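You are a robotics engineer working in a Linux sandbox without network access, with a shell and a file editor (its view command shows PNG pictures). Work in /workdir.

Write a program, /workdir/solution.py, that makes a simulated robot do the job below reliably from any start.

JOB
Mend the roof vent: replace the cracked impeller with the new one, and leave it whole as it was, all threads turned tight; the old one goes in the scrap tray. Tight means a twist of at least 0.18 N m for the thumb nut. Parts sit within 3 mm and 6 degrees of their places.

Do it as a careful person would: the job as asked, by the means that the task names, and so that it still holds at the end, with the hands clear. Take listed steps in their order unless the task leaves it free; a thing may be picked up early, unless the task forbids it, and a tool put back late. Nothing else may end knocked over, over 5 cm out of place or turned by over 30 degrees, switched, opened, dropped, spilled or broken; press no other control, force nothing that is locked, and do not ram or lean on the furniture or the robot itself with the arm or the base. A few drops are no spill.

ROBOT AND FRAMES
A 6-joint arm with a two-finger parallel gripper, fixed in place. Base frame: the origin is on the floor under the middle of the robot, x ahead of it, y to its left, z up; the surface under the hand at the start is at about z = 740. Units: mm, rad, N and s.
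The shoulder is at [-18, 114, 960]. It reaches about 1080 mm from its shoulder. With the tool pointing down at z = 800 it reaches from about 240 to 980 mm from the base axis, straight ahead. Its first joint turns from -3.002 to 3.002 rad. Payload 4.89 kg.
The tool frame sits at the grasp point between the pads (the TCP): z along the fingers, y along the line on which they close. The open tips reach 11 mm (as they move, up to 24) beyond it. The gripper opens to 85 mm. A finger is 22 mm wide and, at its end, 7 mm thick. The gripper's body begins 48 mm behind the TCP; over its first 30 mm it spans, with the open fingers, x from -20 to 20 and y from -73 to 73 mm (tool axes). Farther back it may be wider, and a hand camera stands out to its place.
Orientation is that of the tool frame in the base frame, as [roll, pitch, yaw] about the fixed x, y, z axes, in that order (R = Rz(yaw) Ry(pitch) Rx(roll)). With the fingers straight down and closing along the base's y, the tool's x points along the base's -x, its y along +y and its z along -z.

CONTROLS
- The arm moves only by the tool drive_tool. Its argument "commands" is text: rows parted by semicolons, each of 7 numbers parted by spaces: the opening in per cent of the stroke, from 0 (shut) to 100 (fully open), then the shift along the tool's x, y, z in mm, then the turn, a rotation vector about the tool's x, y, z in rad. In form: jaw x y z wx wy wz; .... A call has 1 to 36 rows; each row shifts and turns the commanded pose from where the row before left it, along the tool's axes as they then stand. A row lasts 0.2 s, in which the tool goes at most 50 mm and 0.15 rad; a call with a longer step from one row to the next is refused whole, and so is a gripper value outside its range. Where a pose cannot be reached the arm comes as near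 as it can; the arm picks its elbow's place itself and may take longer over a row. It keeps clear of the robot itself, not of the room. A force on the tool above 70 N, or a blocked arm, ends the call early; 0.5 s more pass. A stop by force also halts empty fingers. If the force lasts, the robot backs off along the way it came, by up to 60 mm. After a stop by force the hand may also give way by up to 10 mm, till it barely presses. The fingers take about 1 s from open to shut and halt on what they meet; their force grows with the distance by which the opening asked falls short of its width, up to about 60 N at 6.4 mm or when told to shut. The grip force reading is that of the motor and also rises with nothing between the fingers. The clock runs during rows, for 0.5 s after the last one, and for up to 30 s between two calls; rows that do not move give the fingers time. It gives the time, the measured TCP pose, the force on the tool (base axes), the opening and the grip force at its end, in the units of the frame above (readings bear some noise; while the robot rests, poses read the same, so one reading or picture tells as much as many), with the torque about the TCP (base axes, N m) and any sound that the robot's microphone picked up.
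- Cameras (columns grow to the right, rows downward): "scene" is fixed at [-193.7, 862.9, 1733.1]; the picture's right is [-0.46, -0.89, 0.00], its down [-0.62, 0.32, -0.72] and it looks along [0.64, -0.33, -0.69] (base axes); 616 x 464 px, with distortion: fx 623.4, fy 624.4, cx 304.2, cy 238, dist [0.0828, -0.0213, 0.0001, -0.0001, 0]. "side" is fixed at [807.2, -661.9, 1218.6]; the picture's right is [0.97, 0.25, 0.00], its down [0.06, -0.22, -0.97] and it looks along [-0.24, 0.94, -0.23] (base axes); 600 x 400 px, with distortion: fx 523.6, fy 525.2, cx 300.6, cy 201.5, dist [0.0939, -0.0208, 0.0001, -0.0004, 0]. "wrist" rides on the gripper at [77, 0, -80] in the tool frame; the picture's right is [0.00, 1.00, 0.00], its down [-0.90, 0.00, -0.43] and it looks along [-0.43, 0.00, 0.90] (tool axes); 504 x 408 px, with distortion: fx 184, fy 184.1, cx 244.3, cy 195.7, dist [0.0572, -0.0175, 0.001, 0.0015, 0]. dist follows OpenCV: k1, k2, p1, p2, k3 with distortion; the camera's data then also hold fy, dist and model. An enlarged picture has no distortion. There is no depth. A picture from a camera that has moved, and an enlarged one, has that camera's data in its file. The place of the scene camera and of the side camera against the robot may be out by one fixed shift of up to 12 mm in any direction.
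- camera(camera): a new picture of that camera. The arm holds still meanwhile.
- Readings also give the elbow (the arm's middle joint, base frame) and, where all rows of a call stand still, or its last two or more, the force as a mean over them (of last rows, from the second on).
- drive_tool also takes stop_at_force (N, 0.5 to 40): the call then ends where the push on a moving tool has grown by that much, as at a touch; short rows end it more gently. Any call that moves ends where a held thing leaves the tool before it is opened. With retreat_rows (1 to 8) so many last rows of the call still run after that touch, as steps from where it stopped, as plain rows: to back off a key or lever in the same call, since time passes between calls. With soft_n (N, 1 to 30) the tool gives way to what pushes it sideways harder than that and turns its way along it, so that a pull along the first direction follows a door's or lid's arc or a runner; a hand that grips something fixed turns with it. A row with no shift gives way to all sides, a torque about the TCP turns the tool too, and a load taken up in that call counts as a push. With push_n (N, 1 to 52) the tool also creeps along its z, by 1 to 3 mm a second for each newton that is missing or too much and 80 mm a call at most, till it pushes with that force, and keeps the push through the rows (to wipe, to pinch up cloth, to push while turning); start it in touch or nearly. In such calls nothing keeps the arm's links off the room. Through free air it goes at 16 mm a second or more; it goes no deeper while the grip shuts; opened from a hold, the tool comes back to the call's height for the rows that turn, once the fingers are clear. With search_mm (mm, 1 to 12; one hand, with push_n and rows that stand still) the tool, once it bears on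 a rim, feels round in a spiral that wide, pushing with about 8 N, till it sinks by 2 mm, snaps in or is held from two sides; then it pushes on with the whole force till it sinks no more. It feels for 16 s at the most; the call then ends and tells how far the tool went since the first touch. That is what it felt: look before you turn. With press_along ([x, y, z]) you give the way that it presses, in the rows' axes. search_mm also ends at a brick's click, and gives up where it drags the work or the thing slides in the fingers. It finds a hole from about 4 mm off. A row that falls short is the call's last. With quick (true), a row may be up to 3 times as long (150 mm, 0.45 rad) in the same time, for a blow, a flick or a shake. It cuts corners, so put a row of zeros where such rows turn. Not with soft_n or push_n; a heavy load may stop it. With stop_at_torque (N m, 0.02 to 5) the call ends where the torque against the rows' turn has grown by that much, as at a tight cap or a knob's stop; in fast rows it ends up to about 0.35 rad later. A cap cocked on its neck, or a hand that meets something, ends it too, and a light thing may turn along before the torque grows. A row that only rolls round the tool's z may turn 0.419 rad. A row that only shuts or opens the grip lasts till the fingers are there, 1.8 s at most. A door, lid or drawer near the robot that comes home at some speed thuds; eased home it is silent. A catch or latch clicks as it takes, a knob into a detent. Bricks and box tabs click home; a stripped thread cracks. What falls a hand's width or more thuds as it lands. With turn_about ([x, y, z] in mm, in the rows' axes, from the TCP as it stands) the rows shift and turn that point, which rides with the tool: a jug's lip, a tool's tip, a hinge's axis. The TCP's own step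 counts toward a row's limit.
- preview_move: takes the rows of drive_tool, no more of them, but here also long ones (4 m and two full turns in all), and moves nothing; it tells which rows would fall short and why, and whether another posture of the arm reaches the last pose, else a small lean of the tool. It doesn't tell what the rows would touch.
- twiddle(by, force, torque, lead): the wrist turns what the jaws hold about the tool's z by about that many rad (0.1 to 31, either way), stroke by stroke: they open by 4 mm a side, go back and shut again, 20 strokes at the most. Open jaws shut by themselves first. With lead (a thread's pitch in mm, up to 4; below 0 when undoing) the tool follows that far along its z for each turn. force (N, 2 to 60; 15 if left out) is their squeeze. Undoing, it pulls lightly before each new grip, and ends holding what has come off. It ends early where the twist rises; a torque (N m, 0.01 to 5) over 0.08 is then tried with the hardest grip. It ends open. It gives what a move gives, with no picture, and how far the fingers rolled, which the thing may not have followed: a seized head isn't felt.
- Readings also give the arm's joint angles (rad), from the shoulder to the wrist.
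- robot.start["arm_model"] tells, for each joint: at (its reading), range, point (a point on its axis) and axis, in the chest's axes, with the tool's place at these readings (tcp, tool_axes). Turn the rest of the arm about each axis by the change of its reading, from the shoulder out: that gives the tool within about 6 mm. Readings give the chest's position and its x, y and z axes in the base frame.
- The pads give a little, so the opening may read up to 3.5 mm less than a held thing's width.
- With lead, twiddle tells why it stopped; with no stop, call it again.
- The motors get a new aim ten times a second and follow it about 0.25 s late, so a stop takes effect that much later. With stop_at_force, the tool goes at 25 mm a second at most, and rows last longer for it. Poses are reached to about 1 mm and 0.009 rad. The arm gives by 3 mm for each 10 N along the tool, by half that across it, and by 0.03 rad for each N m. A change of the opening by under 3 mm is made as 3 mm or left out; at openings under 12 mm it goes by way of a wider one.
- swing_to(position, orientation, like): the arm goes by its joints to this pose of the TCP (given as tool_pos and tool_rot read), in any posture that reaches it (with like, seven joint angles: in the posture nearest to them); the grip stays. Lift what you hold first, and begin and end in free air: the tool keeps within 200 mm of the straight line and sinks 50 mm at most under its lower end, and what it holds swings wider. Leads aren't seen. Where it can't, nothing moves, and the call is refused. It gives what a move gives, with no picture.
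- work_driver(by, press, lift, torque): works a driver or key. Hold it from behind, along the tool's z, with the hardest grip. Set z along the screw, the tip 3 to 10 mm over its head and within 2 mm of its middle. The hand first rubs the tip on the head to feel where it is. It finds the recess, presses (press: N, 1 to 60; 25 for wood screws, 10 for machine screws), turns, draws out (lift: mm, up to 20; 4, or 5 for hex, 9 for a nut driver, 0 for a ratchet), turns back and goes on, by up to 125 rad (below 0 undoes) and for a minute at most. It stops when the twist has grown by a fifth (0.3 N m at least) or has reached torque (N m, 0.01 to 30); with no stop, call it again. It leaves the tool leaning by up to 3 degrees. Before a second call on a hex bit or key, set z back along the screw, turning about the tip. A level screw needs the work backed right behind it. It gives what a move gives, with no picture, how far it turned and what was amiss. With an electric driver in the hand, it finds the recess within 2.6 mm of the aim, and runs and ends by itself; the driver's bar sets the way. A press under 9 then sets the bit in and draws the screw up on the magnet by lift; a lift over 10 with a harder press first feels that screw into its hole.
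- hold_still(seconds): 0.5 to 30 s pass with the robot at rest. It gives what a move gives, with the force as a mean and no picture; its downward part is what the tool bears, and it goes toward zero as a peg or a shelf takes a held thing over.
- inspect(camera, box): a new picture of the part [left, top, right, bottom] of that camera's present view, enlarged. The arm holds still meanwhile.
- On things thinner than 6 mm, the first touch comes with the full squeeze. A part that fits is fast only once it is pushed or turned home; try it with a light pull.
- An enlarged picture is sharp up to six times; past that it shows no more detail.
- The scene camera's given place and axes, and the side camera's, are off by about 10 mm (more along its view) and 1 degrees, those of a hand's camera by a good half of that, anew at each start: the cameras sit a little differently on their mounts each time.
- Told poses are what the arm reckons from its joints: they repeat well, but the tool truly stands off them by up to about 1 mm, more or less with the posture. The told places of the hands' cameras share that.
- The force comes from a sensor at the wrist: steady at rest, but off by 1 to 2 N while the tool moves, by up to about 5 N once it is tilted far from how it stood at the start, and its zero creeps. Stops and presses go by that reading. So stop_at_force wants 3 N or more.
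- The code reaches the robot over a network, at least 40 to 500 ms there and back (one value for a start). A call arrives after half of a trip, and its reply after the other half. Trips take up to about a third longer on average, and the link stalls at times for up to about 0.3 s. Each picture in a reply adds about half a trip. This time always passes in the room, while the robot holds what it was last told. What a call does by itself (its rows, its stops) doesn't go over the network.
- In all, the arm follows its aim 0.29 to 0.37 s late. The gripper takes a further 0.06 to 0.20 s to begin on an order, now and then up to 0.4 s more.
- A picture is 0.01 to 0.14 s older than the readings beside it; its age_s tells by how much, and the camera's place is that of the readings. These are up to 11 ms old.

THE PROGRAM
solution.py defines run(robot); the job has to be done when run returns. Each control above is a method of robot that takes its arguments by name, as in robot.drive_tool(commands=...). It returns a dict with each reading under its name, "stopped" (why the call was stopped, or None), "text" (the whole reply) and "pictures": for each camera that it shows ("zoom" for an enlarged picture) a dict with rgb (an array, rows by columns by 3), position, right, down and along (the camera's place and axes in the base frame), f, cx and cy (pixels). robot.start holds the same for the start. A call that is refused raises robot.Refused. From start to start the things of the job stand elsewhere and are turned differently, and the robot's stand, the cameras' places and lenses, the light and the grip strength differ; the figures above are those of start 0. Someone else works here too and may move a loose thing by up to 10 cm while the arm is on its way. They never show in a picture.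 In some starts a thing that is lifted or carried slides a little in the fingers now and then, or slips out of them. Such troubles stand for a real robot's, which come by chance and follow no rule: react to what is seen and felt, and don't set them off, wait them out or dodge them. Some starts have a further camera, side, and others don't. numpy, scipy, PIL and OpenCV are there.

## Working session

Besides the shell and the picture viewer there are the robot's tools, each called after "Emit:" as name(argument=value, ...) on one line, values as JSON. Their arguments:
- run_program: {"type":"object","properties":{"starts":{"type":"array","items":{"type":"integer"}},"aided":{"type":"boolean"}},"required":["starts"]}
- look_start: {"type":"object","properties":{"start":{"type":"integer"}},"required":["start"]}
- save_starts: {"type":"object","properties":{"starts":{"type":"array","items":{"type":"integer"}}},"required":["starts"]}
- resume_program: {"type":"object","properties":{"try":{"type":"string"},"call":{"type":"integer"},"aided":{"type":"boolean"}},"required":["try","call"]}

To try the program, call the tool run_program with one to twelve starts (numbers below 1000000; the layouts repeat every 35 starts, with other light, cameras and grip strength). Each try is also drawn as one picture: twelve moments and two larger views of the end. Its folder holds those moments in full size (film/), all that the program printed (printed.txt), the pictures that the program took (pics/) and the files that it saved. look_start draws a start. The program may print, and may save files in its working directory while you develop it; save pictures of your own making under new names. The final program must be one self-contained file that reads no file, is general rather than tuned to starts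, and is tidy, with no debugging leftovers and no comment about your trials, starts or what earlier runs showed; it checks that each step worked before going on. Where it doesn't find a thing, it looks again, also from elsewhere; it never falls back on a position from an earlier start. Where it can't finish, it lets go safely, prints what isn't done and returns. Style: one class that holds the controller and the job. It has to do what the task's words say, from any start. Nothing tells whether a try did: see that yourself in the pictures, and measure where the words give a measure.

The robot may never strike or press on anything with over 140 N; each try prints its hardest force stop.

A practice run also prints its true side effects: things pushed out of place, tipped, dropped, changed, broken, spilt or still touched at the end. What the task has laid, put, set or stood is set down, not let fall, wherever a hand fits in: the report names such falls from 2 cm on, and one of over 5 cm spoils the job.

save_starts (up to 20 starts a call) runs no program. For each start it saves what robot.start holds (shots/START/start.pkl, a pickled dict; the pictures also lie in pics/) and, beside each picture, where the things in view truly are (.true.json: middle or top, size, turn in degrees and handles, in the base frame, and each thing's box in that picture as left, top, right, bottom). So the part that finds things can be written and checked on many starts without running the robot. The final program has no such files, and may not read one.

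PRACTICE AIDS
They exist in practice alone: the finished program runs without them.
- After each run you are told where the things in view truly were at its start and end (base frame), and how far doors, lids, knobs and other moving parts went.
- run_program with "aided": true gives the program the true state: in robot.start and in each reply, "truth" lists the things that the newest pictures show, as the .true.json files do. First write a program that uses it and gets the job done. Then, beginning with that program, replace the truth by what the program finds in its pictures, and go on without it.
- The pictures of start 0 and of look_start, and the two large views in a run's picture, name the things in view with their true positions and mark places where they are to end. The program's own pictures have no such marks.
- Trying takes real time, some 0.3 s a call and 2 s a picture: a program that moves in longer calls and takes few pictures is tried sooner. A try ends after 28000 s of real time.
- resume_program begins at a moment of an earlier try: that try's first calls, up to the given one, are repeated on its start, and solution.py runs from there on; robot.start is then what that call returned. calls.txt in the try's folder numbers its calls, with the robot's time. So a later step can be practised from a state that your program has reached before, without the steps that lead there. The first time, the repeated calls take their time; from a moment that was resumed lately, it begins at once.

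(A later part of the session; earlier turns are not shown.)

```bash
cd /workdir; sed -n 1040,1545p dev/main.py
```

```text
    def clearance(self, part, points):
        """The least distance from the hand's points to the known things, other than this part."""
        def distance(centre):
            return norm(points[:, :2] - centre[:2], axis=1)

        # Each thing is given by how far the points lie beside it and by the height of its top.
        things = [(distance(self.vent) - HOUSING_RADIUS, self.bench + HOUSING_TOP),
                  (distance(self.vent) - 4, self.bench + SPINDLE_TIP)]
        ahead, _, height = apply(inv(self.vent_frame()), points).T
        things.append((PLACARD_GAP + PLACARD_SLOPE * height - ahead, np.inf))
        for other, pose in self.where.items():
            if other != part:
                beside, top = distance(pose[:3, 3]), pose[2, 3]
                things += [(beside - other.waist / 2, top), (beside - other.radius, top - 21)]
        things += [(distance(snag) - 8, snag[2]) for snag in self.snags]
        if self.tray is not None:
            square = abs(apply(inv(self.tray), points)[:, :2]).max(1)
            things.append((abs(square - TRAY_SIDE / 2 + 2) - 3, self.bench + TRAY_RIM))
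        return min(np.maximum(beside, points[:, 2] - top).min() for beside, top in things)

    def has_room(self, tools, opening):
        """Whether the hand, in all these poses, clears what is known and is low over bare bench."""
        hand = np.array([apply(tool, hand_points(opening)) for tool in tools])
        grid, room = self.floor
        bare = sample(room.astype(np.float32), (hand - grid[0, 0])[..., :2] / CELL) > 4
        high = hand[..., 2] > self.bench + NEW.height + ROOM
        return (bare | high).all() and self.clearance(self.held, np.vstack(hand)) > ROOM

    def stance(self, part, pose):
        """The tool pose that grips the part at this pose, in reach and clear of its neighbours."""
        shape, facing = self.shape[part], self.facing(pose[:3, 3])
        tilt, yaw = tilt_and_yaw(pose)
        # The tool follows the part's tilt if it is a clear one, but may fall short by a share.
        shortfalls = np.linspace(0, 1, 5) if norm(tilt) > 0.07 else [1]
        rise = max(self.bench + SEAT[NUT] + HEADROOM + part.height - pose[2, 3], 45)
        hand = hand_points(shape.gape)
        rolls, leans = np.linspace(-2.4, 2.4, 33), np.arange(0, 0.62, 0.05)
        if not shape.rings:
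            rolls = wrap(yaw - facing + np.array([0, np.pi]))
            rolls, leans = rolls[abs(rolls) < SWING], np.linspace(-0.4, 0.4, 9)

        def awkwardness(choice):
            return np.abs(choice) @ (2, 20, 0.4, 30 * norm(tilt))

        best, best_merit, inside = None, -np.inf, self.off_axis(pose) < HOUSING_BORE
        for choice in sorted(product(rolls, leans, (0, -5, 5), shortfalls), key=awkwardness):
            if ROOM - awkwardness(choice) <= best_merit:
                break
            roll, lean, aside, shortfall = choice
            bite = shape.bite - 11 * abs(np.sin(lean))
            pads = (pose_of(pose[:3, 3], tilt) @ pose_of(-bite / 2 * UP, (facing + roll) * UP)
                    @ pose_of((aside, shape.offset, 0), (0, -lean, 0)))
            pads[:, :3] = pose_of(turn=-shortfall * tilt) @ pads[:, :3]
            tool = pads @ pose_of((tip_reach(shape.waist) - bite / 2) * UP) @ TOOL_DOWN
            excess = max(self.stretch(pose_of(shift) @ tool)
                         for shift in (0 * UP, 45 * pose[:3, 2], rise * UP)) - MAX_STRETCH
            droop = self.bench + WRIST_HEIGHT - self.arm_axis[2] - self.wrist_at(tool)[1]
            room = ROOM if inside else self.clearance(part, apply(tool, hand))
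            merit = (min(room, ROOM) + 2 * min(room - 3, 0) - 10 * max(excess, droop, 0)
                     - awkwardness(choice))
            if merit > best_merit:
                best, best_merit = tool, merit
        return best

    def hover(self, part, pose):
        """The tool pose over a part from which it is measured and then taken."""
        return raised(self.stance(part, pose), 45)

    def close_on(self, part):
        self.jaws(0)
        if abs(self.width - self.shape[part].waist) > self.shape[part].play:
            self.jaws(self.shape[part].gape)
            raise RuntimeError(f"the fingers missed the {part.name}")
        self.held, self.grip = part, inv(self.tool) @ self.where[part]

    def release(self, gap=14):
        part, self.held = self.held, None
        self.where[part] = self.tool @ self.grip
        self.jaws(self.shape[part].waist + gap)

    def grasp(self, part):
        """Comes down on a part that has just been found and grips it."""
        pose = self.where[part]
        goal = self.stance(part, pose)
        self.move(pose_of(45 * pose[:3, 2]) @ goal)
        touched = self.feel(goal[:3, 3] - self.aim[:3, 3], 3)
        if touched and norm(self.tool[:3, 3] - goal[:3, 3]) > self.shape[part].play:
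            self.snags += [apply(self.tool, np.array([0, side * (self.width / 2 + 4), 22]))
                           for side in (-1, 1)]
            raise RuntimeError(f"the fingers met something on their way to the {part.name}")
        self.close_on(part)
        self.check_grip()

    def resists(self):
        """Whether the held part withstands a light pull. If not, it ends a little raised."""
        self.rest()
        slack, height = self.thrust, self.aim[2, 3]
        for _ in range(4):
            self.nudge(1.6)
            if self.thrust < slack - 4.5:
                self.nudge(height - self.aim[2, 3])
                return True
        return False

    def take(self, part):
        """Grips a part that has just been found and frees it from the vent."""
        fitted = self.off_axis(self.where[part]) < 5
        self.grasp(part)
        self.placed.discard(part)
        if fitted and part == NUT:
            self.unscrew()
        elif fitted:
            self.pull_off()
        elif self.sunken(self.where[part]) and self.resists():
            self.release()
            if part == NUT and self.fitted():
                raise LookupError("the thumb nut is caught in the blades")
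            raise RuntimeError(f"the {part.name} is jammed in the housing")

    def rise(self):
        lift = max(self.travel_height() - self.aim[2, 3], 0)
        self.move(self.within_reach(raised(self.aim, lift)))

    def pull_off(self):
        """Pulls harder step by step until the held part comes up."""
        self.rest()
        slack, start = self.thrust, self.aim[2, 3]
        while self.thrust > slack - PUSH_LIMIT and self.aim[2, 3] < start + 42:
            self.nudge(7)
            if self.tool[2, 3] > start + 5 and self.thrust > slack - 8:
                return
        self.nudge(start - self.aim[2, 3])
        raise RuntimeError(f"the {self.held.name} does not come off")

    def check_grip(self):
        """Measures how the held part sits in the fingers. Returns whether it could."""
        shape, guess = self.shape[self.held], self.tool @ self.grip
        fit = shape.rings and self.match(self.close_up(shape, guess, 14), shape, guess)
        if fit:
            grip = inv(self.tool) @ fit.pose
            turn = yaw_of(inv(grip) @ self.grip) if self.held in (COWL, NUT) else 0
            self.grip = grip @ pose_of(turn=turn * UP)
        return bool(fit)

    def holding_at(self, foot, yaw):
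        """The tool pose that holds the part upright, with its foot at this position."""
        return pose_of(foot + self.held.height * UP, yaw * UP) @ inv(self.grip)

    def easy_yaw(self, position):
        """The held part's yaw when it is over this position with the wrist rolled as it is."""
        return yaw_of(self.pointing_down(position, self.roll_of(self.aim)) @ self.grip)

    def carry_over(self, spot):
        """Brings the held part over the spot. The cowl stays turned as it was on the vent."""
        yaw = 0 if self.held == COWL else self.easy_yaw(spot)
        self.travel(self.holding_at(spot + 45 * UP, yaw))

    def set_down(self, spot):
        """Lowers the held part from over the spot. Lets go unless something is in the way."""
        touched = self.feel(-30 * UP, 5) or self.feel(-27 * UP)
        if not touched or self.check_grip() and self.underside() > spot[2] + 6:
            self.rise()
            return False
        self.release()
        return True

    def park(self):
        """Stands the held part on a bare spot of the bench."""
        for _ in range(3):
            spot = self.clear_spots(self.held)[0]
            self.carry_over(spot)
            if self.set_down(spot):
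                return
            self.block_spot(spot, self.held.radius)
        raise RuntimeError(f"the {self.held.name} could not be stood on the bench")

    def scrap(self):
        """Stands the held impeller in the middle of the tray."""
        for attempt in range(4):
            if attempt or self.tray is None:
                self.rise()
                self.find_tray()
            spot = self.tray[:3, 3] + TRAY_FLOOR * UP
            self.carry_over(spot)
            seen = self.spot_tray(self.look())
            if (seen or attempt) and norm(self.tray[:2, 3] - spot[:2]) < 12 and self.set_down(spot):
                self.placed.add(OLD)
                return
        raise RuntimeError("the cracked impeller could not be stood in the tray")

    def lower_onto_vent(self, yaw, entry, rest):
        """Carries the part to the vent and down its axis until its foot bears at the rest height.

        entry is the height at which a part that is not centred would come to bear instead.
        """
        for attempt in range(3):
            self.travel(self.holding_at(self.vent + (entry + 8) * UP, yaw))
            touched = self.feel((rest - entry - 18) * UP)
            if not self.check_grip():
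                break
            enough = self.bench + min((entry + rest) / 2, rest + 3)
            if touched and self.underside() > enough and attempt:
                down = (self.tool[:3, :3].T @ -UP).tolist()
                self.follow([self.aim] * 5, push_n=8, search_mm=5, press_along=down)
                self.aim = self.tool.copy()
                touched = self.feel((self.bench + rest - 4 - self.underside()) * UP)
            if touched and self.underside() < enough:
                return
            self.move(raised(self.aim, self.bench + entry + 8 - self.underside()))
        raise RuntimeError(f"the {self.held.name} did not go onto the vent")

    # ---- The nut ----

    def regrip_nut(self, roll):
        """Lets go of the nut on its thread, rolls the wrist and takes it again on its axis."""
        self.release(10)
        top = max(self.where[NUT][2, 3], self.bench + SEAT[NUT])
        self.where[NUT] = pose_of((*self.vent[:2], top))
        height = tip_reach(NUT.waist) - NUT.bite
        goal = self.pointing_down(self.where[NUT][:3, 3] + height * UP, roll)
        self.move(goal @ pose_of(turn=(roll - self.roll_of(self.aim)) * UP))
        self.spin(roll - self.roll_of(self.aim), 0.4)
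        self.close_on(NUT)

    def unscrew(self):
        for _ in range(20):
            self.spin(SWING - self.roll_of(self.aim), 0.4, PITCH)
            if not self.resists():
                self.spin(-self.roll_of(self.aim), 0.4)
                return
            self.regrip_nut(-SWING)
        raise RuntimeError("the thumb nut does not come off its thread")

    def bear_down(self, force):
        """Presses lightly on the held part. Returns how far the aim went down for it."""
        self.rest()
        slack, height = self.thrust, self.aim[2, 3]
        while self.thrust < slack + force and height - self.aim[2, 3] < 5:
            self.nudge(-0.7)
        return self.tool[2, 3] - self.aim[2, 3]

    def start_thread(self):
        """Sets the nut on the spindle and turns it under a light push until it holds."""
        self.lower_onto_vent(self.easy_yaw(self.vent), SPINDLE_TIP, THREAD_START)
        for _ in range(3):
            preload = self.bear_down(3)
            if self.spin(-SWING - self.roll_of(self.aim), 0.14, PITCH, pose_of(self.vent),
                         stop_at_torque=0.15):
                break
            self.nudge(preload)
            if self.resists():
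                return
            self.spin(SWING - self.roll_of(self.aim), 0.14, 0, pose_of(self.vent))
            self.feel(-10 * UP)
        raise RuntimeError("the thumb nut did not take its thread")

    def screw_on(self):
        """Runs the nut down stroke by stroke, slowly near its seat, and turns it tight."""
        self.start_thread()
        for _ in range(16):
            self.regrip_nut(SWING)
            gap = self.where[NUT][2, 3] - self.bench - SEAT[NUT]
            step, torque = (0.4, 0.15) if gap > 2.5 else (0.1, 0.09)
            if self.spin(0.8 - 2 * SWING, step, PITCH, stop_at_torque=torque) and self.tighten():
                self.release()
                self.placed.add(NUT)
                return
        raise RuntimeError("the thumb nut does not get tight")

    def tighten(self):
        """Turns on in small steps until the twist is reached, unless the nut still runs free."""
        free_turn = 0
        while self.roll_of(self.aim) > -SWING - 0.1 and free_turn < 0.6:
            loose = self.twist - self.idle_twist < 0.1
            self.spin(-0.05 if loose else -0.025, 0.1)
            free_turn += 0.05 * loose
            if self.twist - self.idle_twist >= TIGHT:
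                return True
        return False

    # ---- Righting what has tumbled ----

    def roomy_place(self, tools, swing, opening):
        """A bare spot, with a heading, about which the hand has room to take these poses."""
        for spot in self.clear_spots(self.held)[::15]:
            for roll in sorted(np.linspace(-swing, swing, 9), key=abs):
                place = pose_of(spot, (self.facing(spot) + roll) * UP)
                stretches = [self.stretch(raised(place @ tool, 90)) for tool in tools]
                if (MIN_STRETCH < min(stretches) and max(stretches) < MAX_STRETCH
                        and self.has_room([place @ tool for tool in tools], opening)):
                    return place
        raise RuntimeError(f"there is no room to turn the {self.held.name} over")

    def lay_down(self):
        """Lowers the part, held askew, onto the bench, lets go and draws the fingers back."""
        if not self.feel(-30 * UP):
            raise RuntimeError(f"the {self.held.name} did not meet the bench")
        self.fallen.add(self.held)
        self.release()
        self.move(self.aim @ pose_of(-40 * UP))

    def topple(self):
        """Leans the nut, held by its faces, past its balance so that it lies down face up."""
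        side = np.copysign(1, self.grip[1, 1])
        tool = pose_of(30 * UP, (0.7 * side, 0, 0)) @ TOOL_DOWN @ pose_of(-self.grip[:3, 3])
        place = self.roomy_place([raised(tool, -15)], 0.9, NUT.gape)
        self.travel(place @ tool)
        self.lay_down()
        self.where[NUT] = place @ pose_of((0, -10 * side, NUT.height))

    def stand_on_edge(self):
        """Sets the upturned nut on a free spot, takes it aslant and swings it onto its edge."""
        slant = pose_of((-6, 0, 10), (0, 0.85, 0)) @ pose_of(tip_reach(NUT.waist) * UP) @ TOOL_DOWN
        swung = pose_of(15 * UP, (0, -1.4, 0)) @ pose_of(-NUT.height / 2 * UP) @ slant
        place = self.roomy_place([slant, swung], 1.6, NUT.gape)
        self.carry_over(place[:3, 3])
        if not self.set_down(place[:3, 3]):
            raise RuntimeError("the thumb nut could not be stood on the bench")
        place[:2, 3] = self.where[NUT][:2, 3]
        self.jaws(NUT.gape)
        self.move(raised(self.aim, 30), raised(place @ slant, 25))
        self.feel(-25 * UP, 3)
        self.close_on(NUT)
        self.move(raised(place @ slant, 20), raised(place @ swung, 15))
        self.lay_down()
        self.where[NUT] = place @ pose_of(NUT.radius * UP, -np.pi / 2 * UP)

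    def turn_over(self):
        """Leans the upturned cowl away from the arm, clasps its high side and rolls it upright."""
        leaning = on_its_head(COWL_LEAN)
        high_side = leaning @ pose_of((-70, 0, -28), (0, -np.pi / 2, 0))
        tools = [high_side @ pose_of(turn=side * np.pi / 2 * UP) @ TOOL_DOWN for side in (1, -1)]
        place = self.roomy_place(tools, 0.4, CLASPED_COWL.gape)
        before, after = (place @ tool for tool in tools)
        turn = pose_of(turn=(self.easy_yaw(place[:3, 3]) - yaw_of(place)) * UP)
        self.travel(raised(place @ leaning @ turn @ inv(self.grip), 15))
        self.lay_down()
        self.shape[COWL], start = CLASPED_COWL, before @ pose_of(-45 * UP)
        self.jaws(CLASPED_COWL.gape)
        self.move(raised(self.aim, 60), raised(start, 110), start)
        self.feel(before[:3, 3] - start[:3, 3], 3)
        self.close_on(COWL)
        self.move(raised(before, 60), raised(after, 60), raised(after, 15))
        self.lay_down()
        self.where[COWL] = place @ pose_of(COWL.height * UP)

    # ---- The job ----

    def fit_impeller(self):
        """Slides the new impeller down the spindle, its blades where the old one's were."""
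        yaw = self.easy_yaw(self.vent)
        yaw += wrap(self.blade_yaw - yaw, BLADE_GAP)
        self.lower_onto_vent(yaw, SPINDLE_TIP, SEAT[NEW] - NEW.height)
        self.release()
        self.placed.add(NEW)

    def snap_on(self):
        """Sets the cowl on the housing, turned as it was, pushes it home and tries it."""
        self.lower_onto_vent(0, HOUSING_TOP + 2, SEAT[COWL] - COWL.height + 2.3)
        self.rest()
        slack, height = self.thrust, self.aim[2, 3]
        while self.thrust < slack + PUSH_LIMIT and height - self.aim[2, 3] < 42:
            self.nudge(-3.5)
            if "snap" in self.reply["text"]:
                break
        self.nudge(self.tool[2, 3] - self.aim[2, 3])
        if not self.resists():
            raise RuntimeError("the cowl did not snap on")
        self.release()
        self.placed.add(COWL)

    def parked(self, part, pose):
        return (self.off_axis(pose) > part.radius + 100 and tilt_of(pose) < 0.12
                and abs(pose[2, 3] - self.bench - part.height) < 3)

    def scrapped(self, part, pose):
        self.find_tray()
        x, y, top = apply(inv(self.tray), pose[:3, 3])
        return (part in self.placed and max(abs(x), abs(y)) < TRAY_SIDE / 2 - part.radius + 4
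                and top < TRAY_FLOOR + part.height + 4)

    def secured(self, part, pose):
        return part in self.placed and self.seated(part, pose)

    def restored(self, part, pose):
        """Whether the cowl is secured with its posts where they were. Notes how it is turned."""
        if not self.secured(part, pose):
            return False
        yaw = wrap(self.sight_posts() - self.post_yaw, POST_GAP)
        self.where[part] = pose @ pose_of(turn=(yaw - yaw_of(pose)) * UP)
        return abs(yaw) < 0.06

    def let_go(self):
        """Frees the hand without dropping anything, and lifts it clear."""
        if self.held and self.off_axis(self.tool @ self.grip) < HOUSING_BORE and self.resists():
            self.release()
        self.rise()
        if self.held:
            self.park()
            self.rise()

    def bring(self, part, deliver, arrived):
        """Takes and delivers the part until a look at it shows that it has arrived."""
        for attempt in range(ATTEMPTS + 1):
            try:
                self.let_go()
                if attempt == 0:
                    self.snags = []
                    self.survey(part)
                pose = self.find(part)
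                self.idle_twist = self.twist
                if part == OLD and self.blade_yaw is None:
                    self.blade_yaw = yaw_of(pose)
                righting = {SUNKEN_NUT: self.park, EDGEWISE_NUT: self.topple,
                            UPTURNED_NUT: self.stand_on_edge,
                            UPTURNED_COWL: self.turn_over}.get(self.shape[part])
                if not righting and arrived(part, pose):
                    self.checked = set(self.placed)
                    return
                if attempt:
                    print(f"Taking the {part.name} again")
                if attempt < ATTEMPTS:
                    self.take(part)
                    (righting or deliver)()
            except self.troubles as trouble:
                print(f"Setback: {trouble}")
        raise RuntimeError(f"the {part.name} did not get to its place")

    def bring_nut(self, deliver, arrived):
        """Brings the nut. If it is not to be had, what may lie over it is moved away first."""
        try:
            return self.bring(NUT, deliver, arrived)
        except (LookupError, RuntimeError) as trouble:
            lost, last = NUT in self.fallen, self.where[NUT]
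            if not lost and self.off_axis(last) <= 5:
                raise
            print(f"Setback: {trouble}")
        if lost or not self.sunken(last):
            self.shift_cowl()
        if self.fitted() and (lost or self.sunken(last)):
            self.clear_housing()
        return self.bring(NUT, deliver, arrived)

    def shift_cowl(self):
        """Moves the parked cowl to another spot, for the nut may have rolled under its hat."""
        def moved(part, pose):
            return self.parked(part, pose) and norm(pose[:3, 3] - before) > part.radius

        before = self.where[COWL][:3, 3]
        self.bring(COWL, self.park, moved)

    def clear_housing(self):
        """Takes the impeller out to get at the nut under it. The new one is then put back."""
        self.where[NUT] = pose_of(self.vent + BLADE_FOOT * UP)
        self.fallen.add(NUT)
        if self.fitted() == OLD:
            self.clear_spindle()
        else:
            self.bring(NEW, self.park, self.parked)
            self.bring(NUT, self.park, self.parked)
            self.bring(NEW, self.fit_impeller, self.secured)

    def clear_spindle(self):
        """Scraps the cracked impeller. The repair goes on if that is lost once it is off."""
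        try:
            self.bring(OLD, self.scrap, self.scrapped)
        except LookupError as trouble:
            if self.fitted() == OLD:
                raise
            self.placed.discard(OLD)
            print(f"Setback: {trouble}")

    def withdraw(self):
        """Ends with the hand empty and clear of the work."""
        for _ in range(ATTEMPTS):
            try:
                self.let_go()
                if self.vent is not None:
                    self.stand_back()
                return
            except self.troubles as trouble:
                print(f"Setback: {trouble}")

    def mend(self):
        try:
            self.find_vent()
            self.post_yaw = self.sight_posts()
            self.bring(COWL, self.park, self.parked)
            self.bring_nut(self.park, self.parked)
            self.clear_spindle()
            self.bring(NEW, self.fit_impeller, self.secured)
            self.bring_nut(self.screw_on, self.secured)
            self.bring(COWL, self.snap_on, self.restored)
        except (LookupError, *self.troubles) as trouble:
            print(f"Gave up: {trouble}.")
        self.withdraw()
        left = [task for part, task in TASKS.items() if part not in self.placed & self.checked]
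        print(f"Not done: {', '.join(left)}." if left else "The vent is mended.")


def run(robot):
    VentRepair(robot).mend()
```

```bash
cd /workdir; sed -n 165,260p runs/060_start1057/calls.txt | cut -c1-220; ls runs/060_start1057/film; cat dev/build.sh; cat dev/debug.py; cat dev/off.py; cat dev/ed.py
```

```text
165 335.6 s inspect
166 337.9 s inspect
167 340.2 s inspect
168 345.2 s drive_tool
169 345.5 s camera
170 346.1 s inspect
171 348.4 s inspect
172 350.8 s inspect
173 353.0 s inspect
174 355.4 s inspect
175 364.3 s drive_tool
176 364.6 s camera
177 365.2 s inspect
178 367.5 s inspect
179 369.9 s inspect
180 371.9 s inspect
181 374.2 s inspect
182 382.2 s drive_tool
183 382.5 s camera
184 383.0 s inspect
185 383.6 s inspect
186 385.9 s inspect
187 388.2 s inspect
188 393.1 s drive_tool
189 393.4 s camera
190 393.9 s inspect
191 394.3 s inspect
192 396.7 s inspect
193 399.0 s inspect
194 401.2 s inspect
195 403.3 s camera
196 403.9 s inspect
197 405.8 s inspect
198 407.7 s inspect
199 409.5 s inspect
200 411.4 s inspect
201 415.4 s drive_tool
202 415.8 s camera
203 416.4 s inspect
204 418.4 s inspect
205 420.7 s inspect
206 423.0 s inspect
207 425.2 s inspect
208 429.5 s drive_tool
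209 429.8 s camera
210 430.2 s inspect
211 432.1 s inspect
212 434.0 s inspect
213 435.9 s inspect
214 438.2 s inspect
215 443.2 s drive_tool
216 443.5 s camera
217 444.0 s inspect
218 446.4 s inspect
219 448.7 s inspect
220 451.1 s inspect
221 453.4 s inspect
222 462.4 s drive_tool
223 462.7 s camera
224 463.3 s inspect
225 465.7 s inspect
226 468.1 s inspect
227 470.6 s inspect
228 473.2 s inspect
229 481.4 s drive_tool
230 481.8 s camera
231 482.3 s inspect
232 482.8 s inspect
233 485.3 s inspect
234 487.8 s inspect
235 492.8 s drive_tool
236 493.1 s camera
237 493.6 s inspect
238 494.1 s inspect
239 496.6 s inspect
240 499.0 s inspect
241 501.4 s inspect
242 503.7 s camera
243 504.2 s inspect
244 506.6 s inspect
245 509.1 s inspect
246 511.4 s inspect
247 513.6 s inspect
248 517.2 s drive_tool
249 519.8 s drive_tool
250 520.2 s camera
251 521.6 s drive_tool
252 523.7 s drive_tool
253 524.0 s camera
254 524.6 s inspect
255 527.8 s drive_tool
256 528.1 s inspect
257 530.4 s drive_tool
258 536.0 s drive_tool
259 537.6 s drive_tool
260 538.0 s inspect
00_0s.png
01_34s.png
02_60s.png
03_95s.png
04_138s.png
05_176s.png
06_246s.png
07_306s.png
08_425s.png
09_560s.png
10_620s.png
11_696s.png
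cd /workdir; python3 - "$1" <<'EOP'
import sys,ast
s=open('dev/main.py').read()+open('dev/debug.py').read().replace('#OPTS',sys.argv[1]); ast.parse(s); open('solution.py','w').write(s)
EOP

# ======== DEV WRAPPER ========
import time as _time, traceback as _tb, pickle as _pk
np.set_printoptions(precision=2, suppress=True, linewidth=200)
_LOG = open('log.txt', 'w', buffering=1)
def _log(*a): _LOG.write(' '.join(map(str, a)) + '\n')
STATIC = None; PHASE = 1; EXP = None; DROP = None; MAXDROP = 5; SALT = 1
#OPTS

class _Spy:
    def __init__(s, r): s.r = r; s.start = r.start; s.Refused = r.Refused; s.n = 0; s.truth = {}; s.t = 0; s.job = None; s.drops = 0; s.rng = np.random.default_rng([SALT] + [abs(int(10 * x)) for x in r.start['tool_pos']] + [int(r.start['pictures']['scene']['f'] * 10)] if 'pictures' in r.start and 'scene' in r.start['pictures'] else 1)
    def __getattr__(s, name):
        def call(**k):
            s.n += 1
            rep = None
            job = s.job
            if DROP and name == 'drive_tool' and job and job.held and s.drops < MAXDROP and _tb.extract_stack()[-3].name == 'move' and job.underside() > job.bench - 5:
                rows = k['commands'].split('; ')
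                hit = np.nonzero(s.rng.random(len(rows)) < DROP[job.held.name])[0]
                if len(hit):
                    s.drops += 1; i = hit[0]
                    rows = rows[:i] + ['%.1f ' % ((job.held.waist + 12) / .85) + r.split(' ', 1)[1] for r in rows[i:i + 4]]
                    s.r.drive_tool(commands='; '.join(rows)); s.n += 1
                    s.r.drive_tool(commands='0 0 0 0 0 0 0;0 0 0 0 0 0 0' if 0 else '%.1f 0 0 0 0 0 0' % ((job.held.waist + 12) / .85)); s.n += 1
                    rep = dict(s.r.camera(camera='scene')); rep.update(s.r.hold_still(seconds=1.0)); s.n += 1
                    rep.update(width=0.0, stopped='injected: the held thing left the tool')
                    tr = [t for t in s.r.camera(camera='wrist').get('truth', []) if t['name'] == _TRUE.get(job.held.name, job.held.name)]; s.n += 1
                    print('DROP', job.held.name, 'tool rel', np.round(np.array(rep['tool_pos']) - job.vent), '->', [(np.round(t['centre'] - job.vent).tolist(), t['tilt']) for t in tr])
            if rep is None: rep = getattr(s.r, name)(**k)
            for t in rep.get('truth', []) or []: s.truth[t['name']] = t
            if 'tool_pos' in rep and name not in ('camera', 'inspect'):
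                s.t = rep['t']
                who = [f.name for f in _tb.extract_stack()[:-1] if f.name not in ('<module>','run','mend','follow','_wrapped')][-3:]
                extra = [l[:75] for l in rep['text'].split('\n') if l.split(':')[0] not in ('t','tool_pos','tool_rot','wrist_force','torque','width','grip_force','joint angles','elbow','chest position','chest axes',"joints allow a turn about the tool's z of",'mean force')]
                _log(f"{s.n} t{rep['t']}", '/'.join(who), rep['tool_pos'], rep['tool_rot'], 'F', rep['wrist_force'], 'Tz', rep['torque'][2], 'w', rep['width'], *extra)
            return rep
        return call
_TRUE = {'cowl': 'vent cowl'}
_CNT = [0]
def _desc(p): return f"{p[:3,3]} tilt {np.degrees(tilt_of(p)):.1f} yaw {np.degrees(yaw_of(p)):.1f}"
class _Dev(VentRepair):
    def match(s, view, part, guess, *a, **k):
        t0 = _time.process_time(); fit = super().match(view, part, guess, *a, **k); _CNT[0] += 1
        tr = s.robot.truth.get(_TRUE.get(part.name, part.name))
        _log(f"  MATCH#{_CNT[0]} {s.robot.n} {part.name} {view.camera} held={bool(s.held)} guess {guess[:3,3]} ->", f"q {fit.quality:.2f} n {len(fit.points)} {_desc(fit.pose)}" if fit else None, f"cpu {_time.process_time()-t0:.1f}", tr and f"TRUE {tr['centre'][:2]} {tr['foot_top_z'][1]} tilt {tr['tilt']} yaw {tr['yaw']}")
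        st = {k: getattr(s, k) for k in ('tool', 'width', 'bench', 'vent', 'mount', 'held', 'grip')}; st['held'] = s.held and s.held.name
        v = {k: x for k, x in vars(view).items() if k not in ('tensor', 'rgb', 'raw', 'field')}; v['gains'] = s.gains; v['png'] = cv2.imencode('.png', view.raw)[1].tobytes()
        _pk.dump(dict(state=st, view=v, part=part.name, guess=guess, pose=fit and fit.pose, q=fit and fit.quality, truth=tr), open(f'm{_CNT[0]:03d}.pkl', 'wb'))
        return fit
    def cylinder(s, outlines, guess):
        r = super().cylinder(outlines, guess); _CNT[0] += 1; tr = s.robot.truth.get('thumb nut')
        _log(f"  CYL#{_CNT[0]} {s.robot.n} views {len(outlines)} mid {r[0] - s.vent} tilt {np.degrees(np.arccos(r[1][2])):.0f} misfit {r[2]:.2f}", tr and f"TRUE {tr['centre'] - s.vent} tilt {tr['tilt']}")
        vs = []
        for view, reach in outlines:
            v = {k: x for k, x in vars(view).items() if k not in ('tensor', 'rgb', 'raw', 'field')}; v['gains'] = s.gains; v['png'] = cv2.imencode('.png', view.raw)[1].tobytes(); vs.append((v, reach))
        _pk.dump(dict(views=vs, guess=guess, result=r, truth=tr, vent=s.vent), open(f'c{_CNT[0]:03d}.pkl', 'wb'))
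        return r
    def take(s, part):
        _log('  TAKE', part.name, {SUNKEN_NUT: 'SUNK', EDGEWISE_NUT: 'EDGE', UPTURNED_NUT: 'UPTURNED'}.get(s.shape[part], ''), _desc(s.where[part])); s.story.append({UPTURNED_COWL: 'C', EDGEWISE_NUT: 'E', UPTURNED_NUT: 'U', SUNKEN_NUT: 'S', OLD: 'o', NEW: 'w'}.get(s.shape[part], 'n')); return super().take(part)
    story = []
    def adjust(s, fits, top=None):
        k = super().adjust(fits, top); _log('  ADJUST', k, s.mount[:3, 3], np.degrees(Rotation.from_matrix(s.mount[:3, :3]).as_rotvec())); return k
    def balance(s, fits):
        super().balance(fits); _log('  GAINS', s.gains)
    def zoom(s, *a):
        s.last_view = super().zoom(*a); return s.last_view
    def sight_posts(s):
        y = super().sight_posts(); _CNT[0] += 1; view = s.last_view
        v = {k: x for k, x in vars(view).items() if k not in ('tensor', 'rgb', 'raw', 'field')}; v['gains'] = s.gains; v['png'] = cv2.imencode('.png', view.raw)[1].tobytes()
        tr = s.robot.truth.get('vent cowl'); _pk.dump(dict(view=v, vent=s.vent, yaw=y, frame=s.vent_frame(), truth=tr), open(f'q{_CNT[0]:03d}.pkl', 'wb'))
        _log('  POSTS', np.degrees(wrap(y, POST_GAP)).round(1), 'off', s.post_yaw and np.degrees(wrap(y - s.post_yaw, POST_GAP)).round(1), tr and tr['yaw']); return y
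    def check_grip(s):
        g = s.grip; r = super().check_grip()
        _log('  GRIP', s.held.name, r, 'pos', s.grip[:3, 3], 'change', s.grip[:3, 3] - g[:3, 3], 'rot', np.degrees(Rotation.from_matrix(s.grip[:3, :3] @ g[:3, :3].T).as_rotvec())); return r
    def spot_tray(s, view):
        r = super().spot_tray(view); _log('  TRAY', r, s.tray is not None and _desc(s.tray), s.robot.truth.get('scrap', {}).get('top')); return r
    def bring(s, part, deliver, *a):
        _log('==== BRING', part.name, deliver.__name__, 'call', s.robot.n); return super().bring(part, deliver, *a)
_print = print
def run(robot):
    global print
    spy = _Spy(robot)
    def print(*a, **k):
        if k: return _print(*a, **k)
        _print(f'[{spy.n} t{spy.t}]', *a); _print('PRINT', *a, file=_LOG)
    if EXP and EXP.startswith('resumed'): spy.start = _resumed_start(robot)
    spy.job = _Dev(spy)
    try: globals()[EXP](spy.job, spy) if EXP else spy.job.mend()
    except Exception as e: _log(_tb.format_exc()); _print('CRASH', repr(e)[:150], [f.name for f in _tb.extract_tb(e.__traceback__)][-3:])
    _log('TRUTH', spy.truth.get('leaflet'), spy.job.vent)
def _truth(j, spy, name):
    for cam in ('wrist', 'scene'):
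        tr = [t for t in spy.camera(camera=cam).get('truth', []) if t['name'] == _TRUE.get(name, name)]
        if tr: return tr[0]
def _drop(j, spy, rmax=125):
    part = j.held
    a = spy.rng.uniform(-1, 1); d = j.vent_frame()[:3, :3] @ np.array([-np.cos(a), np.sin(a), 0])
    h = j.travel_height() - j.tool[2, 3] + j.underside() - j.bench
    far, near = (j.holding_at(j.vent + r * d + h * UP, j.easy_yaw(j.vent)) for r in (170, 0))
    inbound = spy.rng.random() < 0.5
    if not STATIC: j.travel(far if inbound else near)
    else: j.rise()
    path = j.leg(j.aim, near) + [near] * 3 if inbound else [near] + j.leg(j.aim, far) + [far] * 2
    k = spy.rng.integers(0, 4) if inbound else spy.rng.integers(1, 3)
    if STATIC:
        r = spy.rng.uniform(*STATIC); j.move(j.holding_at(j.vent + r * d + h * UP, j.easy_yaw(j.vent))); path = [j.aim] * 3; k = 0
    poses = [j.aim] + path; rows = []
    for i, (b, c) in enumerate(zip(poses, poses[1:])):
        st = inv(b) @ c; rows.append(' '.join('%.4f' % v for v in [0 if i < k else (part.waist + 14) / .85, *st[:3, 3], *Rotation.from_matrix(st[:3, :3]).as_rotvec()]))
    j.read(spy.drive_tool(commands='; '.join(rows))); j.aim = j.tool.copy(); j.opening = (part.waist + 14) / .85
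    j.held = None; j.where[part] = j.landing(part, path[min(k + 1, len(path) - 1)] @ j.grip); j.fallen.add(part)
    spy.hold_still(seconds=2.0)
    j.travel(j.pointing_down(apply(j.vent_frame(), np.array([-60, 0, 200]))))
    t = _truth(j, spy, part.name)
    rel = t and np.array(t['centre']) - j.vent
    print('DROP', part.name, round(r) if STATIC else ('in' if inbound else 'out', k), '->', t and f"r {norm(rel[:2]):.0f} z {rel[2]:.0f} tilt {t['tilt']}")
    return t
def rescue(j, spy):
    j.find_vent(); j.bring(COWL, j.park, j.parked)
    if PHASE == 2:
        j.bring(NUT, j.park, j.parked); j.bring(OLD, j.scrap, j.scrapped); j.bring(NEW, j.fit_impeller, j.secured)
    global print
    loud = print
    def quiet(*a, **k): _log('PRINT', *a); j.story.append('[' + ' '.join(map(str, a))[13:34] + ']' if 'Setback' in str(a[0]) else '')
    for n in range(MAXDROP):
        print = quiet
        for _ in range(4):
            try: j.let_go(); j.survey(NUT); j.find(NUT); j.take(NUT); j.rise(); break
            except RuntimeError: pass
        print = loud
        try: t = _drop(j, spy)
        except RuntimeError: t = None; print('natural slip')
        j.story.clear(); print = quiet
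        if t and t['centre'][2] < 700: break
        try: j.bring_nut(j.park, j.parked); ok = True
        except (RuntimeError, LookupError) as e: ok = False; j.story.append(str(e)[10:])
        print = loud
        t = _truth(j, spy, 'thumb nut')
        print('   ', ok, ''.join(j.story)[:200], t and t['tilt'])
        if not ok: break
        if not j.fitted(): j.bring(NEW, j.fit_impeller, j.secured)
    j.withdraw()
def flip(j, spy):
    j.find_vent(); j.bring(COWL, j.park, j.parked); j.bring(NUT, j.park, j.parked)
    def tr():
        t = _truth(j, spy, 'thumb nut'); return t and (np.round(t['centre'] - j.vent).tolist(), t['tilt'])
    j.take(NUT); j.stand_on_edge(); j.rise(); print('edge', tr())
    j.find(NUT); j.take(NUT); j.topple(); j.rise(); print('toppled', tr()); j.story.clear()
    j.bring(NUT, j.park, j.parked); print(''.join(j.story), tr())
def profile(j, spy):
    cam = 'side' if 'side' in j.lenses else 'scene'
    eye = j.lenses[cam].pose[:3, 3]; p = j.tool[:3, 3].copy(); p[2] = 1000
    d = p - eye; yaw = np.arctan2(d[1], d[0])
    for n, (w, turn) in enumerate(((25, 0), (38, 0), (25, np.pi / 2))):
        j.jaws(w); j.move(pose_of(p, (yaw + turn) * UP) @ TOOL_DOWN)
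        v = j.zoom(cam, p + 20 * UP, 70); im = v.rgb[:, :, ::-1].copy()
        _pk.dump(dict(view={k: x for k, x in vars(v).items() if k not in ('tensor', 'field')}, tool=j.tool, width=j.width), open(f'p{n}.pkl', 'wb'))
def drops(j, spy):
    global print
    loud = print
    def quiet(*a, **k): _log('PRINT', *a); j.story.append('[' + ' '.join(map(str, a))[13:44] + ']' if 'Setback' in str(a[0]) else '')
    j.find_vent()
    steps = [(COWL, j.park, j.parked), (NUT, j.park, j.parked), (OLD, j.scrap, j.scrapped), (NEW, j.fit_impeller, j.secured), (NUT, j.screw_on, j.secured), (COWL, j.snap_on, j.secured)]
    for n, (part, deliver, arrived) in enumerate(steps):
        j.story.clear(); left = [n in STEPS]
        def sabotage():
            global print
            if left[0]:
                left[0] = False; print = loud
                try: _drop(j, spy)
                finally: print = quiet
                raise RuntimeError('the forced drop')
            deliver()
        print = quiet
        try: j.bring_nut(sabotage, arrived) if part == NUT else j.bring(part, sabotage, arrived); ok = True
        except (RuntimeError, LookupError) as e: ok = False; j.story.append(str(e))
        print = loud
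        if n in STEPS or not ok: print('   ', ok, ''.join(j.story)[:160])
        if not ok or n == max(STEPS): break
    j.withdraw()
def routes(j, spy):
    global print
    loud = print
    def quiet(*a, **k): _log('PRINT', *a)
    j.find_vent(); j.survey(NUT); out = []
    spot = j.clear_spots(COWL)[0]
    for n in range(MAXDROP):
        print = quiet
        try:
            j.let_go(); j.find(COWL); j.take(COWL); j.rise()
            d = (j.tray[:3, 3] if ROUTE == 'tray' else spot) - j.vent; d /= norm(d)
            prof = ((0, 95), (84, 95), (100, 68), (140, 68), (185, 25)) if ROUTE == 'hug' else ((0, 100), (230, 100)) if ROUTE == 'flat' else ((0, 95), (190, 95))
            P = [j.holding_at(j.vent + r * d + h * UP, 0) for r, h in prof]
            j.travel(P[0])
        except (RuntimeError, LookupError) as e: out.append(str(e)[:30]); break
        if ROUTE == 'hug':
            s = np.r_[0, np.cumsum(norm(np.diff(np.array(prof), axis=0), axis=1))]
            path = [j.holding_at(j.vent + np.interp(x, s, [p[0] for p in prof]) * d + np.interp(x, s, [p[1] for p in prof]) * UP, 0) for x in np.r_[np.arange(25, s[-1], 33), s[-1]]]
        else: path = j.leg(j.aim, P[-1])
        k = spy.rng.integers(*KS); path = (path + [path[-1]] * 3)[:k + 3]
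        poses = [j.aim] + path; rows = []
        for i, (b, c) in enumerate(zip(poses, poses[1:])):
            st = inv(b) @ c; rows.append(' '.join('%.4f' % v for v in [0 if i < k else 70, *st[:3, 3], *Rotation.from_matrix(st[:3, :3]).as_rotvec()]))
        j.read(spy.drive_tool(commands='; '.join(rows))); j.aim = j.tool.copy(); j.opening = 70
        j.held = None; j.fallen.add(COWL); spy.hold_still(seconds=3.0)
        j.move(raised(j.aim, 80)); t = _truth(j, spy, 'cowl'); rel = t and np.array(t['centre']) - j.vent
        out.append(f"k{k}:" + (f"r{norm(rel[:2]):.0f}/{t['tilt']}" if t and rel[2] > 0 else 'floor'))
        if not t or rel[2] < 0 or t['tilt'] > 50: break
        j.where[COWL] = pose_of(np.array(t['centre']) + 42 * UP)
    loud(ROUTE, *out)
def _dump(j, view, tag, truth):
    st = {k: getattr(j, k) for k in ('tool', 'width', 'bench', 'vent', 'mount', 'held', 'grip')}; st['held'] = j.held and j.held.name
    v = {k: x for k, x in vars(view).items() if k not in ('tensor', 'rgb', 'raw', 'field')}; v['gains'] = s.gains; v['png'] = cv2.imencode('.png', view.raw)[1].tobytes()
    _pk.dump(dict(state=st, view=v, part='cowl', guess=None, truth=truth), open(f'u{tag}.pkl', 'wb'))
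def _fling(j, spy):
    spot = j.clear_spots(COWL)[0]
    for n in range(5):
        try: j.let_go(); j.find(COWL); j.take(COWL); j.rise(); j.travel(j.holding_at(j.vent + 100 * UP, 0))
        except RuntimeError: continue
        d = (spot - j.vent) / norm(spot - j.vent)
        path = j.leg(j.aim, j.holding_at(j.vent + 230 * d + 100 * UP, 0)); k = spy.rng.integers(1, 3)
        poses = [j.aim] + path[:k + 3]; rows = []
        for i, (b, c) in enumerate(zip(poses, poses[1:])):
            st = inv(b) @ c; rows.append(' '.join('%.4f' % v for v in [0 if i < k else 70, *st[:3, 3], *Rotation.from_matrix(st[:3, :3]).as_rotvec()]))
        j.read(spy.drive_tool(commands='; '.join(rows))); j.aim = j.tool.copy(); j.opening = 70
        j.held = None; j.fallen.add(COWL); j.where[COWL] = j.landing(COWL, j.tool @ j.grip); spy.hold_still(seconds=1.0)
        j.move(raised(j.aim, 30)); t = _truth(j, spy, 'cowl'); rel = t and np.array(t['centre']) - j.vent
        print('FLUNG', f"r{norm(rel[:2]):.0f}/{t['tilt']}" if t and rel[2] > 0 else 'floor')
        if not t or rel[2] < 0: return None
        if t['tilt'] > 50: return t
def upviews(j, spy):
    j.find_vent(); j.survey(NUT)
    if not _fling(j, spy): return
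    for n, view in enumerate(j.lookouts()): _dump(j, view, f'L{n}', spy.truth['vent cowl'])
    t = spy.truth['vent cowl']; guess = pose_of(np.array(t['centre']) + 40 * UP)
    _dump(j, j.close_up(COWL, guess, 25, 'scene'), 'S', t)
    for n, (h, back, roll) in enumerate(((200, 60, 0), (170, 0, 0), (170, 0, 2), (170, 0, -2))):
        j.travel(j.pointing_down((*guess[:2, 3], j.bench + h), roll) @ pose_of((back, 0, 0)))
        _dump(j, j.close_up(COWL, guess, 45 if back else 16), f'C{n}', spy.truth['vent cowl'])
def upright(j, spy):
    global print
    loud = print
    def quiet(*a, **k): _log('PRINT', *a); j.story.append('[' + ' '.join(map(str, a))[9:50] + ']' if 'Setback' in str(a[0]) else '')
    j.find_vent(); j.survey(NUT)
    for n in range(MAXDROP):
        t = _fling(j, spy)
        if not t: break
        j.story.clear(); print = quiet; _log('==== RESCUE', spy.n)
        survey, j.survey = j.survey, lambda p: None
        try: j.bring(COWL, j.park, j.parked); ok = True
        except (RuntimeError, LookupError) as e: ok = False; j.story.append(str(e))
        j.survey = survey; print = loud; t = _truth(j, spy, 'cowl')
        print('   ', ok, ''.join(j.story)[:200], t and t['tilt'])
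        if not ok: break
    j.withdraw()
_ow = VentRepair.open_way
def _open_way(s, goal):
    r = _ow(s, goal); _log('  OPEN_WAY', r, 'dist', round(norm(goal[:2, 3] - s.aim[:2, 3]))); s.story.append(('_' if r else '^')); return r
_Dev.open_way = _open_way
def _resumed_start(robot):
    st = dict(robot.start); st['arm_model'] = {'point': [[60., 0, 0]]}; st['chest position'] = [0, 0, 960.]
    st['pictures'] = {c: robot.camera(camera=c)['pictures'][c] for c in ('scene', 'wrist')}
    return st
def resumed(j, spy):
    j.vent = np.array(VENT); j.bench = VENT[2]; j.mount = pose_of(MOUNT[0], np.radians(MOUNT[1])); j.blade_yaw = 0.5; j.opening = j.width / .85
    j.where = {COWL: pose_of((*AT[0], j.bench + 85)), NUT: pose_of((*AT[1], j.bench + 13)), OLD: pose_of((*AT[2], j.bench + 42))}
    j.bring(NEW, j.fit_impeller, j.secured); print('fitted'); j.withdraw()
def resumed_cowl(j, spy):
    j.vent = np.array(VENT); j.bench = VENT[2]; j.mount = pose_of(MOUNT[0], np.radians(MOUNT[1])); j.opening = j.width / .85
    j.where = {p: pose_of(j.vent + SEAT[p] * UP) for p in (COWL, NUT, OLD)}; j.fallen.add(COWL); j.where[COWL] = pose_of((*AT, j.bench + 85))
    j.bring(COWL, j.park, j.parked); print('parked', ''.join(j.story)); j.withdraw()

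def posts(j, spy):
    j.find_vent(); j.post_yaw = j.sight_posts()
    for n in range(MAXDROP):
        j.bring(COWL, j.park, j.parked)
        j.where[COWL] = j.where[COWL] @ pose_of(turn=spy.rng.uniform(-0.5, 0.5) * UP)
        j.bring(COWL, j.snap_on, j.restored)
    j.withdraw()
def twisted(j, spy):
    snap = j.snap_on; once = [1]
    def bad():
        if once: once.pop(); j.grip = j.grip @ pose_of(turn=spy.rng.uniform(-0.5, 0.5) * UP)
        snap()
    j.snap_on = bad; bad.__name__ = 'snap_on'; j.mend()

def covered(j, spy):
    screw, nut = j.screw_on, j.bring_nut
    def covering(deliver, arrived):
        if deliver.__name__ == 'screw_on':
            j.survey(COWL); j.find(NUT); n = j.where[NUT][:3, 3].copy(); n[2] = j.bench
            d = j.vent_frame()[:3, :3] @ np.array([-1, spy.rng.uniform(-.2, .5), 0]); spot = n + 76.5 * d / norm(d)
            for _ in range(3):
                try: j.let_go(); j.find(COWL); j.take(COWL); j.carry_over(spot); j.set_down(spot); j.rise(); break
                except RuntimeError: pass
            if spy.rng.random() < 0.6: j.fallen.add(NUT); j.where[NUT] = j.landing(NUT, pose_of(j.vent + (-60, 0, 0)))
            print('covered', NUT in j.fallen)
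        return nut(deliver, arrived)
    j.bring_nut = covering; j.mend()
import sys,pickle,json,glob,time; sys.path.insert(0,'/workdir/dev')
import main as M; from main import *; from mont import mont
np.set_printoptions(precision=2, suppress=True, linewidth=200)
class Fake:
    Refused=KeyError
    def __init__(s,n): s.start=pickle.load(open(f'/workdir/shots/{n}/start.pkl','rb'))
def pic(f):
    d=json.load(open(f[:-4]+'.json')); d['rgb']=cv2.imread(f)[:,:,::-1]; return d
PARTS={p.name:p for p in (COWL,NUT,OLD,NEW)}
def loadm(f):
    d=pickle.load(open(f,'rb')); j=VentRepair(Fake(0)); vars(j).update(d['state']); j.held=PARTS.get(j.held)
    v=SimpleNamespace(**d['view']); v.raw=cv2.imdecode(np.frombuffer(v.png,np.uint8),1); v.rgb=np.minimum(v.raw*(getattr(v,'gains',1.) if v.camera=='wrist' else 1.),255).astype(np.uint8); return j,j.with_edges(v),PARTS[d['part']],d
def draw(j,v,part,pose,txt=''):
    im=v.rgb[:,:,::-1].copy()
    if pose is not None:
        _,px,n=j.outline(v,part,pose); ok=np.isfinite(j.snap(v,px,n,1.5))
        for p,o in zip(px,ok): cv2.circle(im,tuple(np.round(p*16).astype(int)),14,(0,255,0) if o else (255,0,255),-1,cv2.LINE_AA,4)
    cv2.putText(im,txt,(4,14),0,0.45,(0,255,255),1); return im
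def desc(p): return f"{p[:3,3]} tilt {np.degrees(tilt_of(p)):.1f} yaw {np.degrees(yaw_of(p)):.1f}"
class Ed:
    def __init__(s,f='/workdir/dev/main.py'): s.f=f; s.s=open(f).read()
    def rep(s,a,b):
        assert s.s.count(a)==1,(s.s.count(a),a); s.s=s.s.replace(a,b)
    def block(s,a,b,new):
        i=s.s.index(a); k=s.s.index(b,i+1); s.s=s.s[:i]+new+s.s[k:]
    def save(s): open(s.f,'w').write(s.s)
```

```bash
cd /workdir; grep -n -i "stop\|force" runs/060_start1051/calls.txt | grep -v stop_at | head; head -5 runs/060_start1051/calls.txt | cut -c1-300; wc -l runs/060_start1051/calls.txt; cat runs/060_start1051/printed.txt
```

```text
1 0.2 s camera
2 1.0 s inspect
3 2.9 s drive_tool
4 5.8 s drive_tool
5 6.2 s inspect
290 runs/060_start1051/calls.txt
The vent is mended.
```

```bash
cd /workdir; sed -n 138,166p runs/060_start1057/calls.txt | tr '\n' ';'; echo; cat dev/mont.py; ls runs/060_start1057/pics/*.png | sed 's/.*\///' | tr '\n' ' ' | cut -c1-900
python3 - <<'E'
import cv2,numpy as np,glob
fs=[f for f in sorted(glob.glob('runs/060_start1057/pics/*.png')) if 174<=int(f.split('/')[-1][:3])<=199]
ims=[]
for f in fs[:12]:
    im=cv2.resize(cv2.imread(f),(420,340)); cv2.putText(im,f.split('/')[-1],(4,14),0,0.5,(0,255,255),1); ims.append(im)
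while len(ims)%4: ims.append(ims[0]*0)
cv2.imwrite('/tmp/m.png',np.vstack([np.hstack(ims[i:i+4]) for i in range(0,len(ims),4)]))
E
```

```text
138 281.7 s camera;139 283.2 s drive_tool;140 285.8 s drive_tool;141 286.1 s inspect;142 288.5 s camera;143 290.4 s drive_tool;144 294.4 s drive_tool;145 296.2 s drive_tool;146 296.5 s inspect;147 300.4 s drive_tool;148 302.6 s drive_tool;149 304.7 s drive_tool;150 306.4 s drive_tool;151 308.4 s drive_tool;152 310.4 s drive_tool;153 310.7 s inspect;154 314.7 s drive_tool;155 315.0 s camera;156 315.6 s inspect;157 317.9 s inspect;158 320.3 s inspect;159 322.7 s inspect;160 325.1 s inspect;161 329.8 s drive_tool;162 330.2 s camera;163 330.7 s inspect;164 333.1 s inspect;165 335.6 s inspect;166 337.9 s inspect;
import pickle,sys,cv2,numpy as np,json
def mont(ims,cols,w=None):
    h=max(i.shape[0] for i in ims); W=max(i.shape[1] for i in ims)
    rows=(len(ims)+cols-1)//cols
    out=np.zeros((rows*h,cols*W,3),np.uint8)
    for k,i in enumerate(ims):
        out[(k//cols)*h:(k//cols)*h+i.shape[0],(k%cols)*W:(k%cols)*W+i.shape[1]]=i
    return out
if __name__=='__main__':
    for cam in ['scene','wrist']:
        for b in range(0,35,9):
            ims=[]
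            for s in range(b,min(b+9,35)):
                d=pickle.load(open(f'shots/{s}/start.pkl','rb'))
                im=d['pictures'][cam]['rgb'][:,:,::-1].copy()
                cv2.putText(im,str(s),(5,25),0,0.9,(0,255,255),2)
                ims.append(im)
            cv2.imwrite(f'dev/m_{cam}_{b}.png',mont(ims,3))
    for s in range(35):
        d=pickle.load(open(f'shots/{s}/start.pkl','rb'))
        th={}
        for c in d['pictures']:
            for t in json.load(open(f'shots/{s}/pics/000_{c}.true.json'))['things']: th[t['name']]=t
        print(s,list(d['pictures']),d['tool_pos'],d['tool_rot'],d['joint angles'][0], d['chest position'])
        for n,t in th.items():
            if n!='scrap':print('    ',n,t.get('centre'),t['size'],t['yaw'],t.get('foot_top_z'))
000_scene.png 000_side.png 000_wrist.png 001_scene.png 002_zoom.png 006_zoom.png 008_zoom.png 011_zoom.png 013_zoom.png 016_zoom.png 019_zoom.png 022_zoom.png 030_zoom.png 034_wrist.png 037_zoom.png 043_zoom.png 055_zoom.png 061_zoom.png 065_wrist.png 069_zoom.png 074_zoom.png 162_zoom.png 168_zoom.png 171_wrist.png 174_zoom.png 175_wrist.png 180_zoom.png 188_zoom.png 190_wrist.png 191_zoom.png 192_zoom.png 193_zoom.png 194_zoom.png 196_zoom.png 198_wrist.png 199_zoom.png 200_zoom.png 201_zoom.png 202_zoom.png 203_zoom.png 206_wrist.png 207_zoom.png 208_zoom.png 209_zoom.png 210_zoom.png 211_zoom.png 214_wrist.png 215_zoom.png 216_zoom.png 217_zoom.png 218_zoom.png 219_zoom.png 221_wrist.png 222_zoom.png 223_zoom.png 225_zoom.png 226_zoom.png 228_wrist.png 229_zoom.png 230_zoom.png 231_zoom.png 232_zoom.png 233_zoom.png 234_scene.png 235_zoom.png 236_zoom.png 237_zoom.png 238_zoom.png 23
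```

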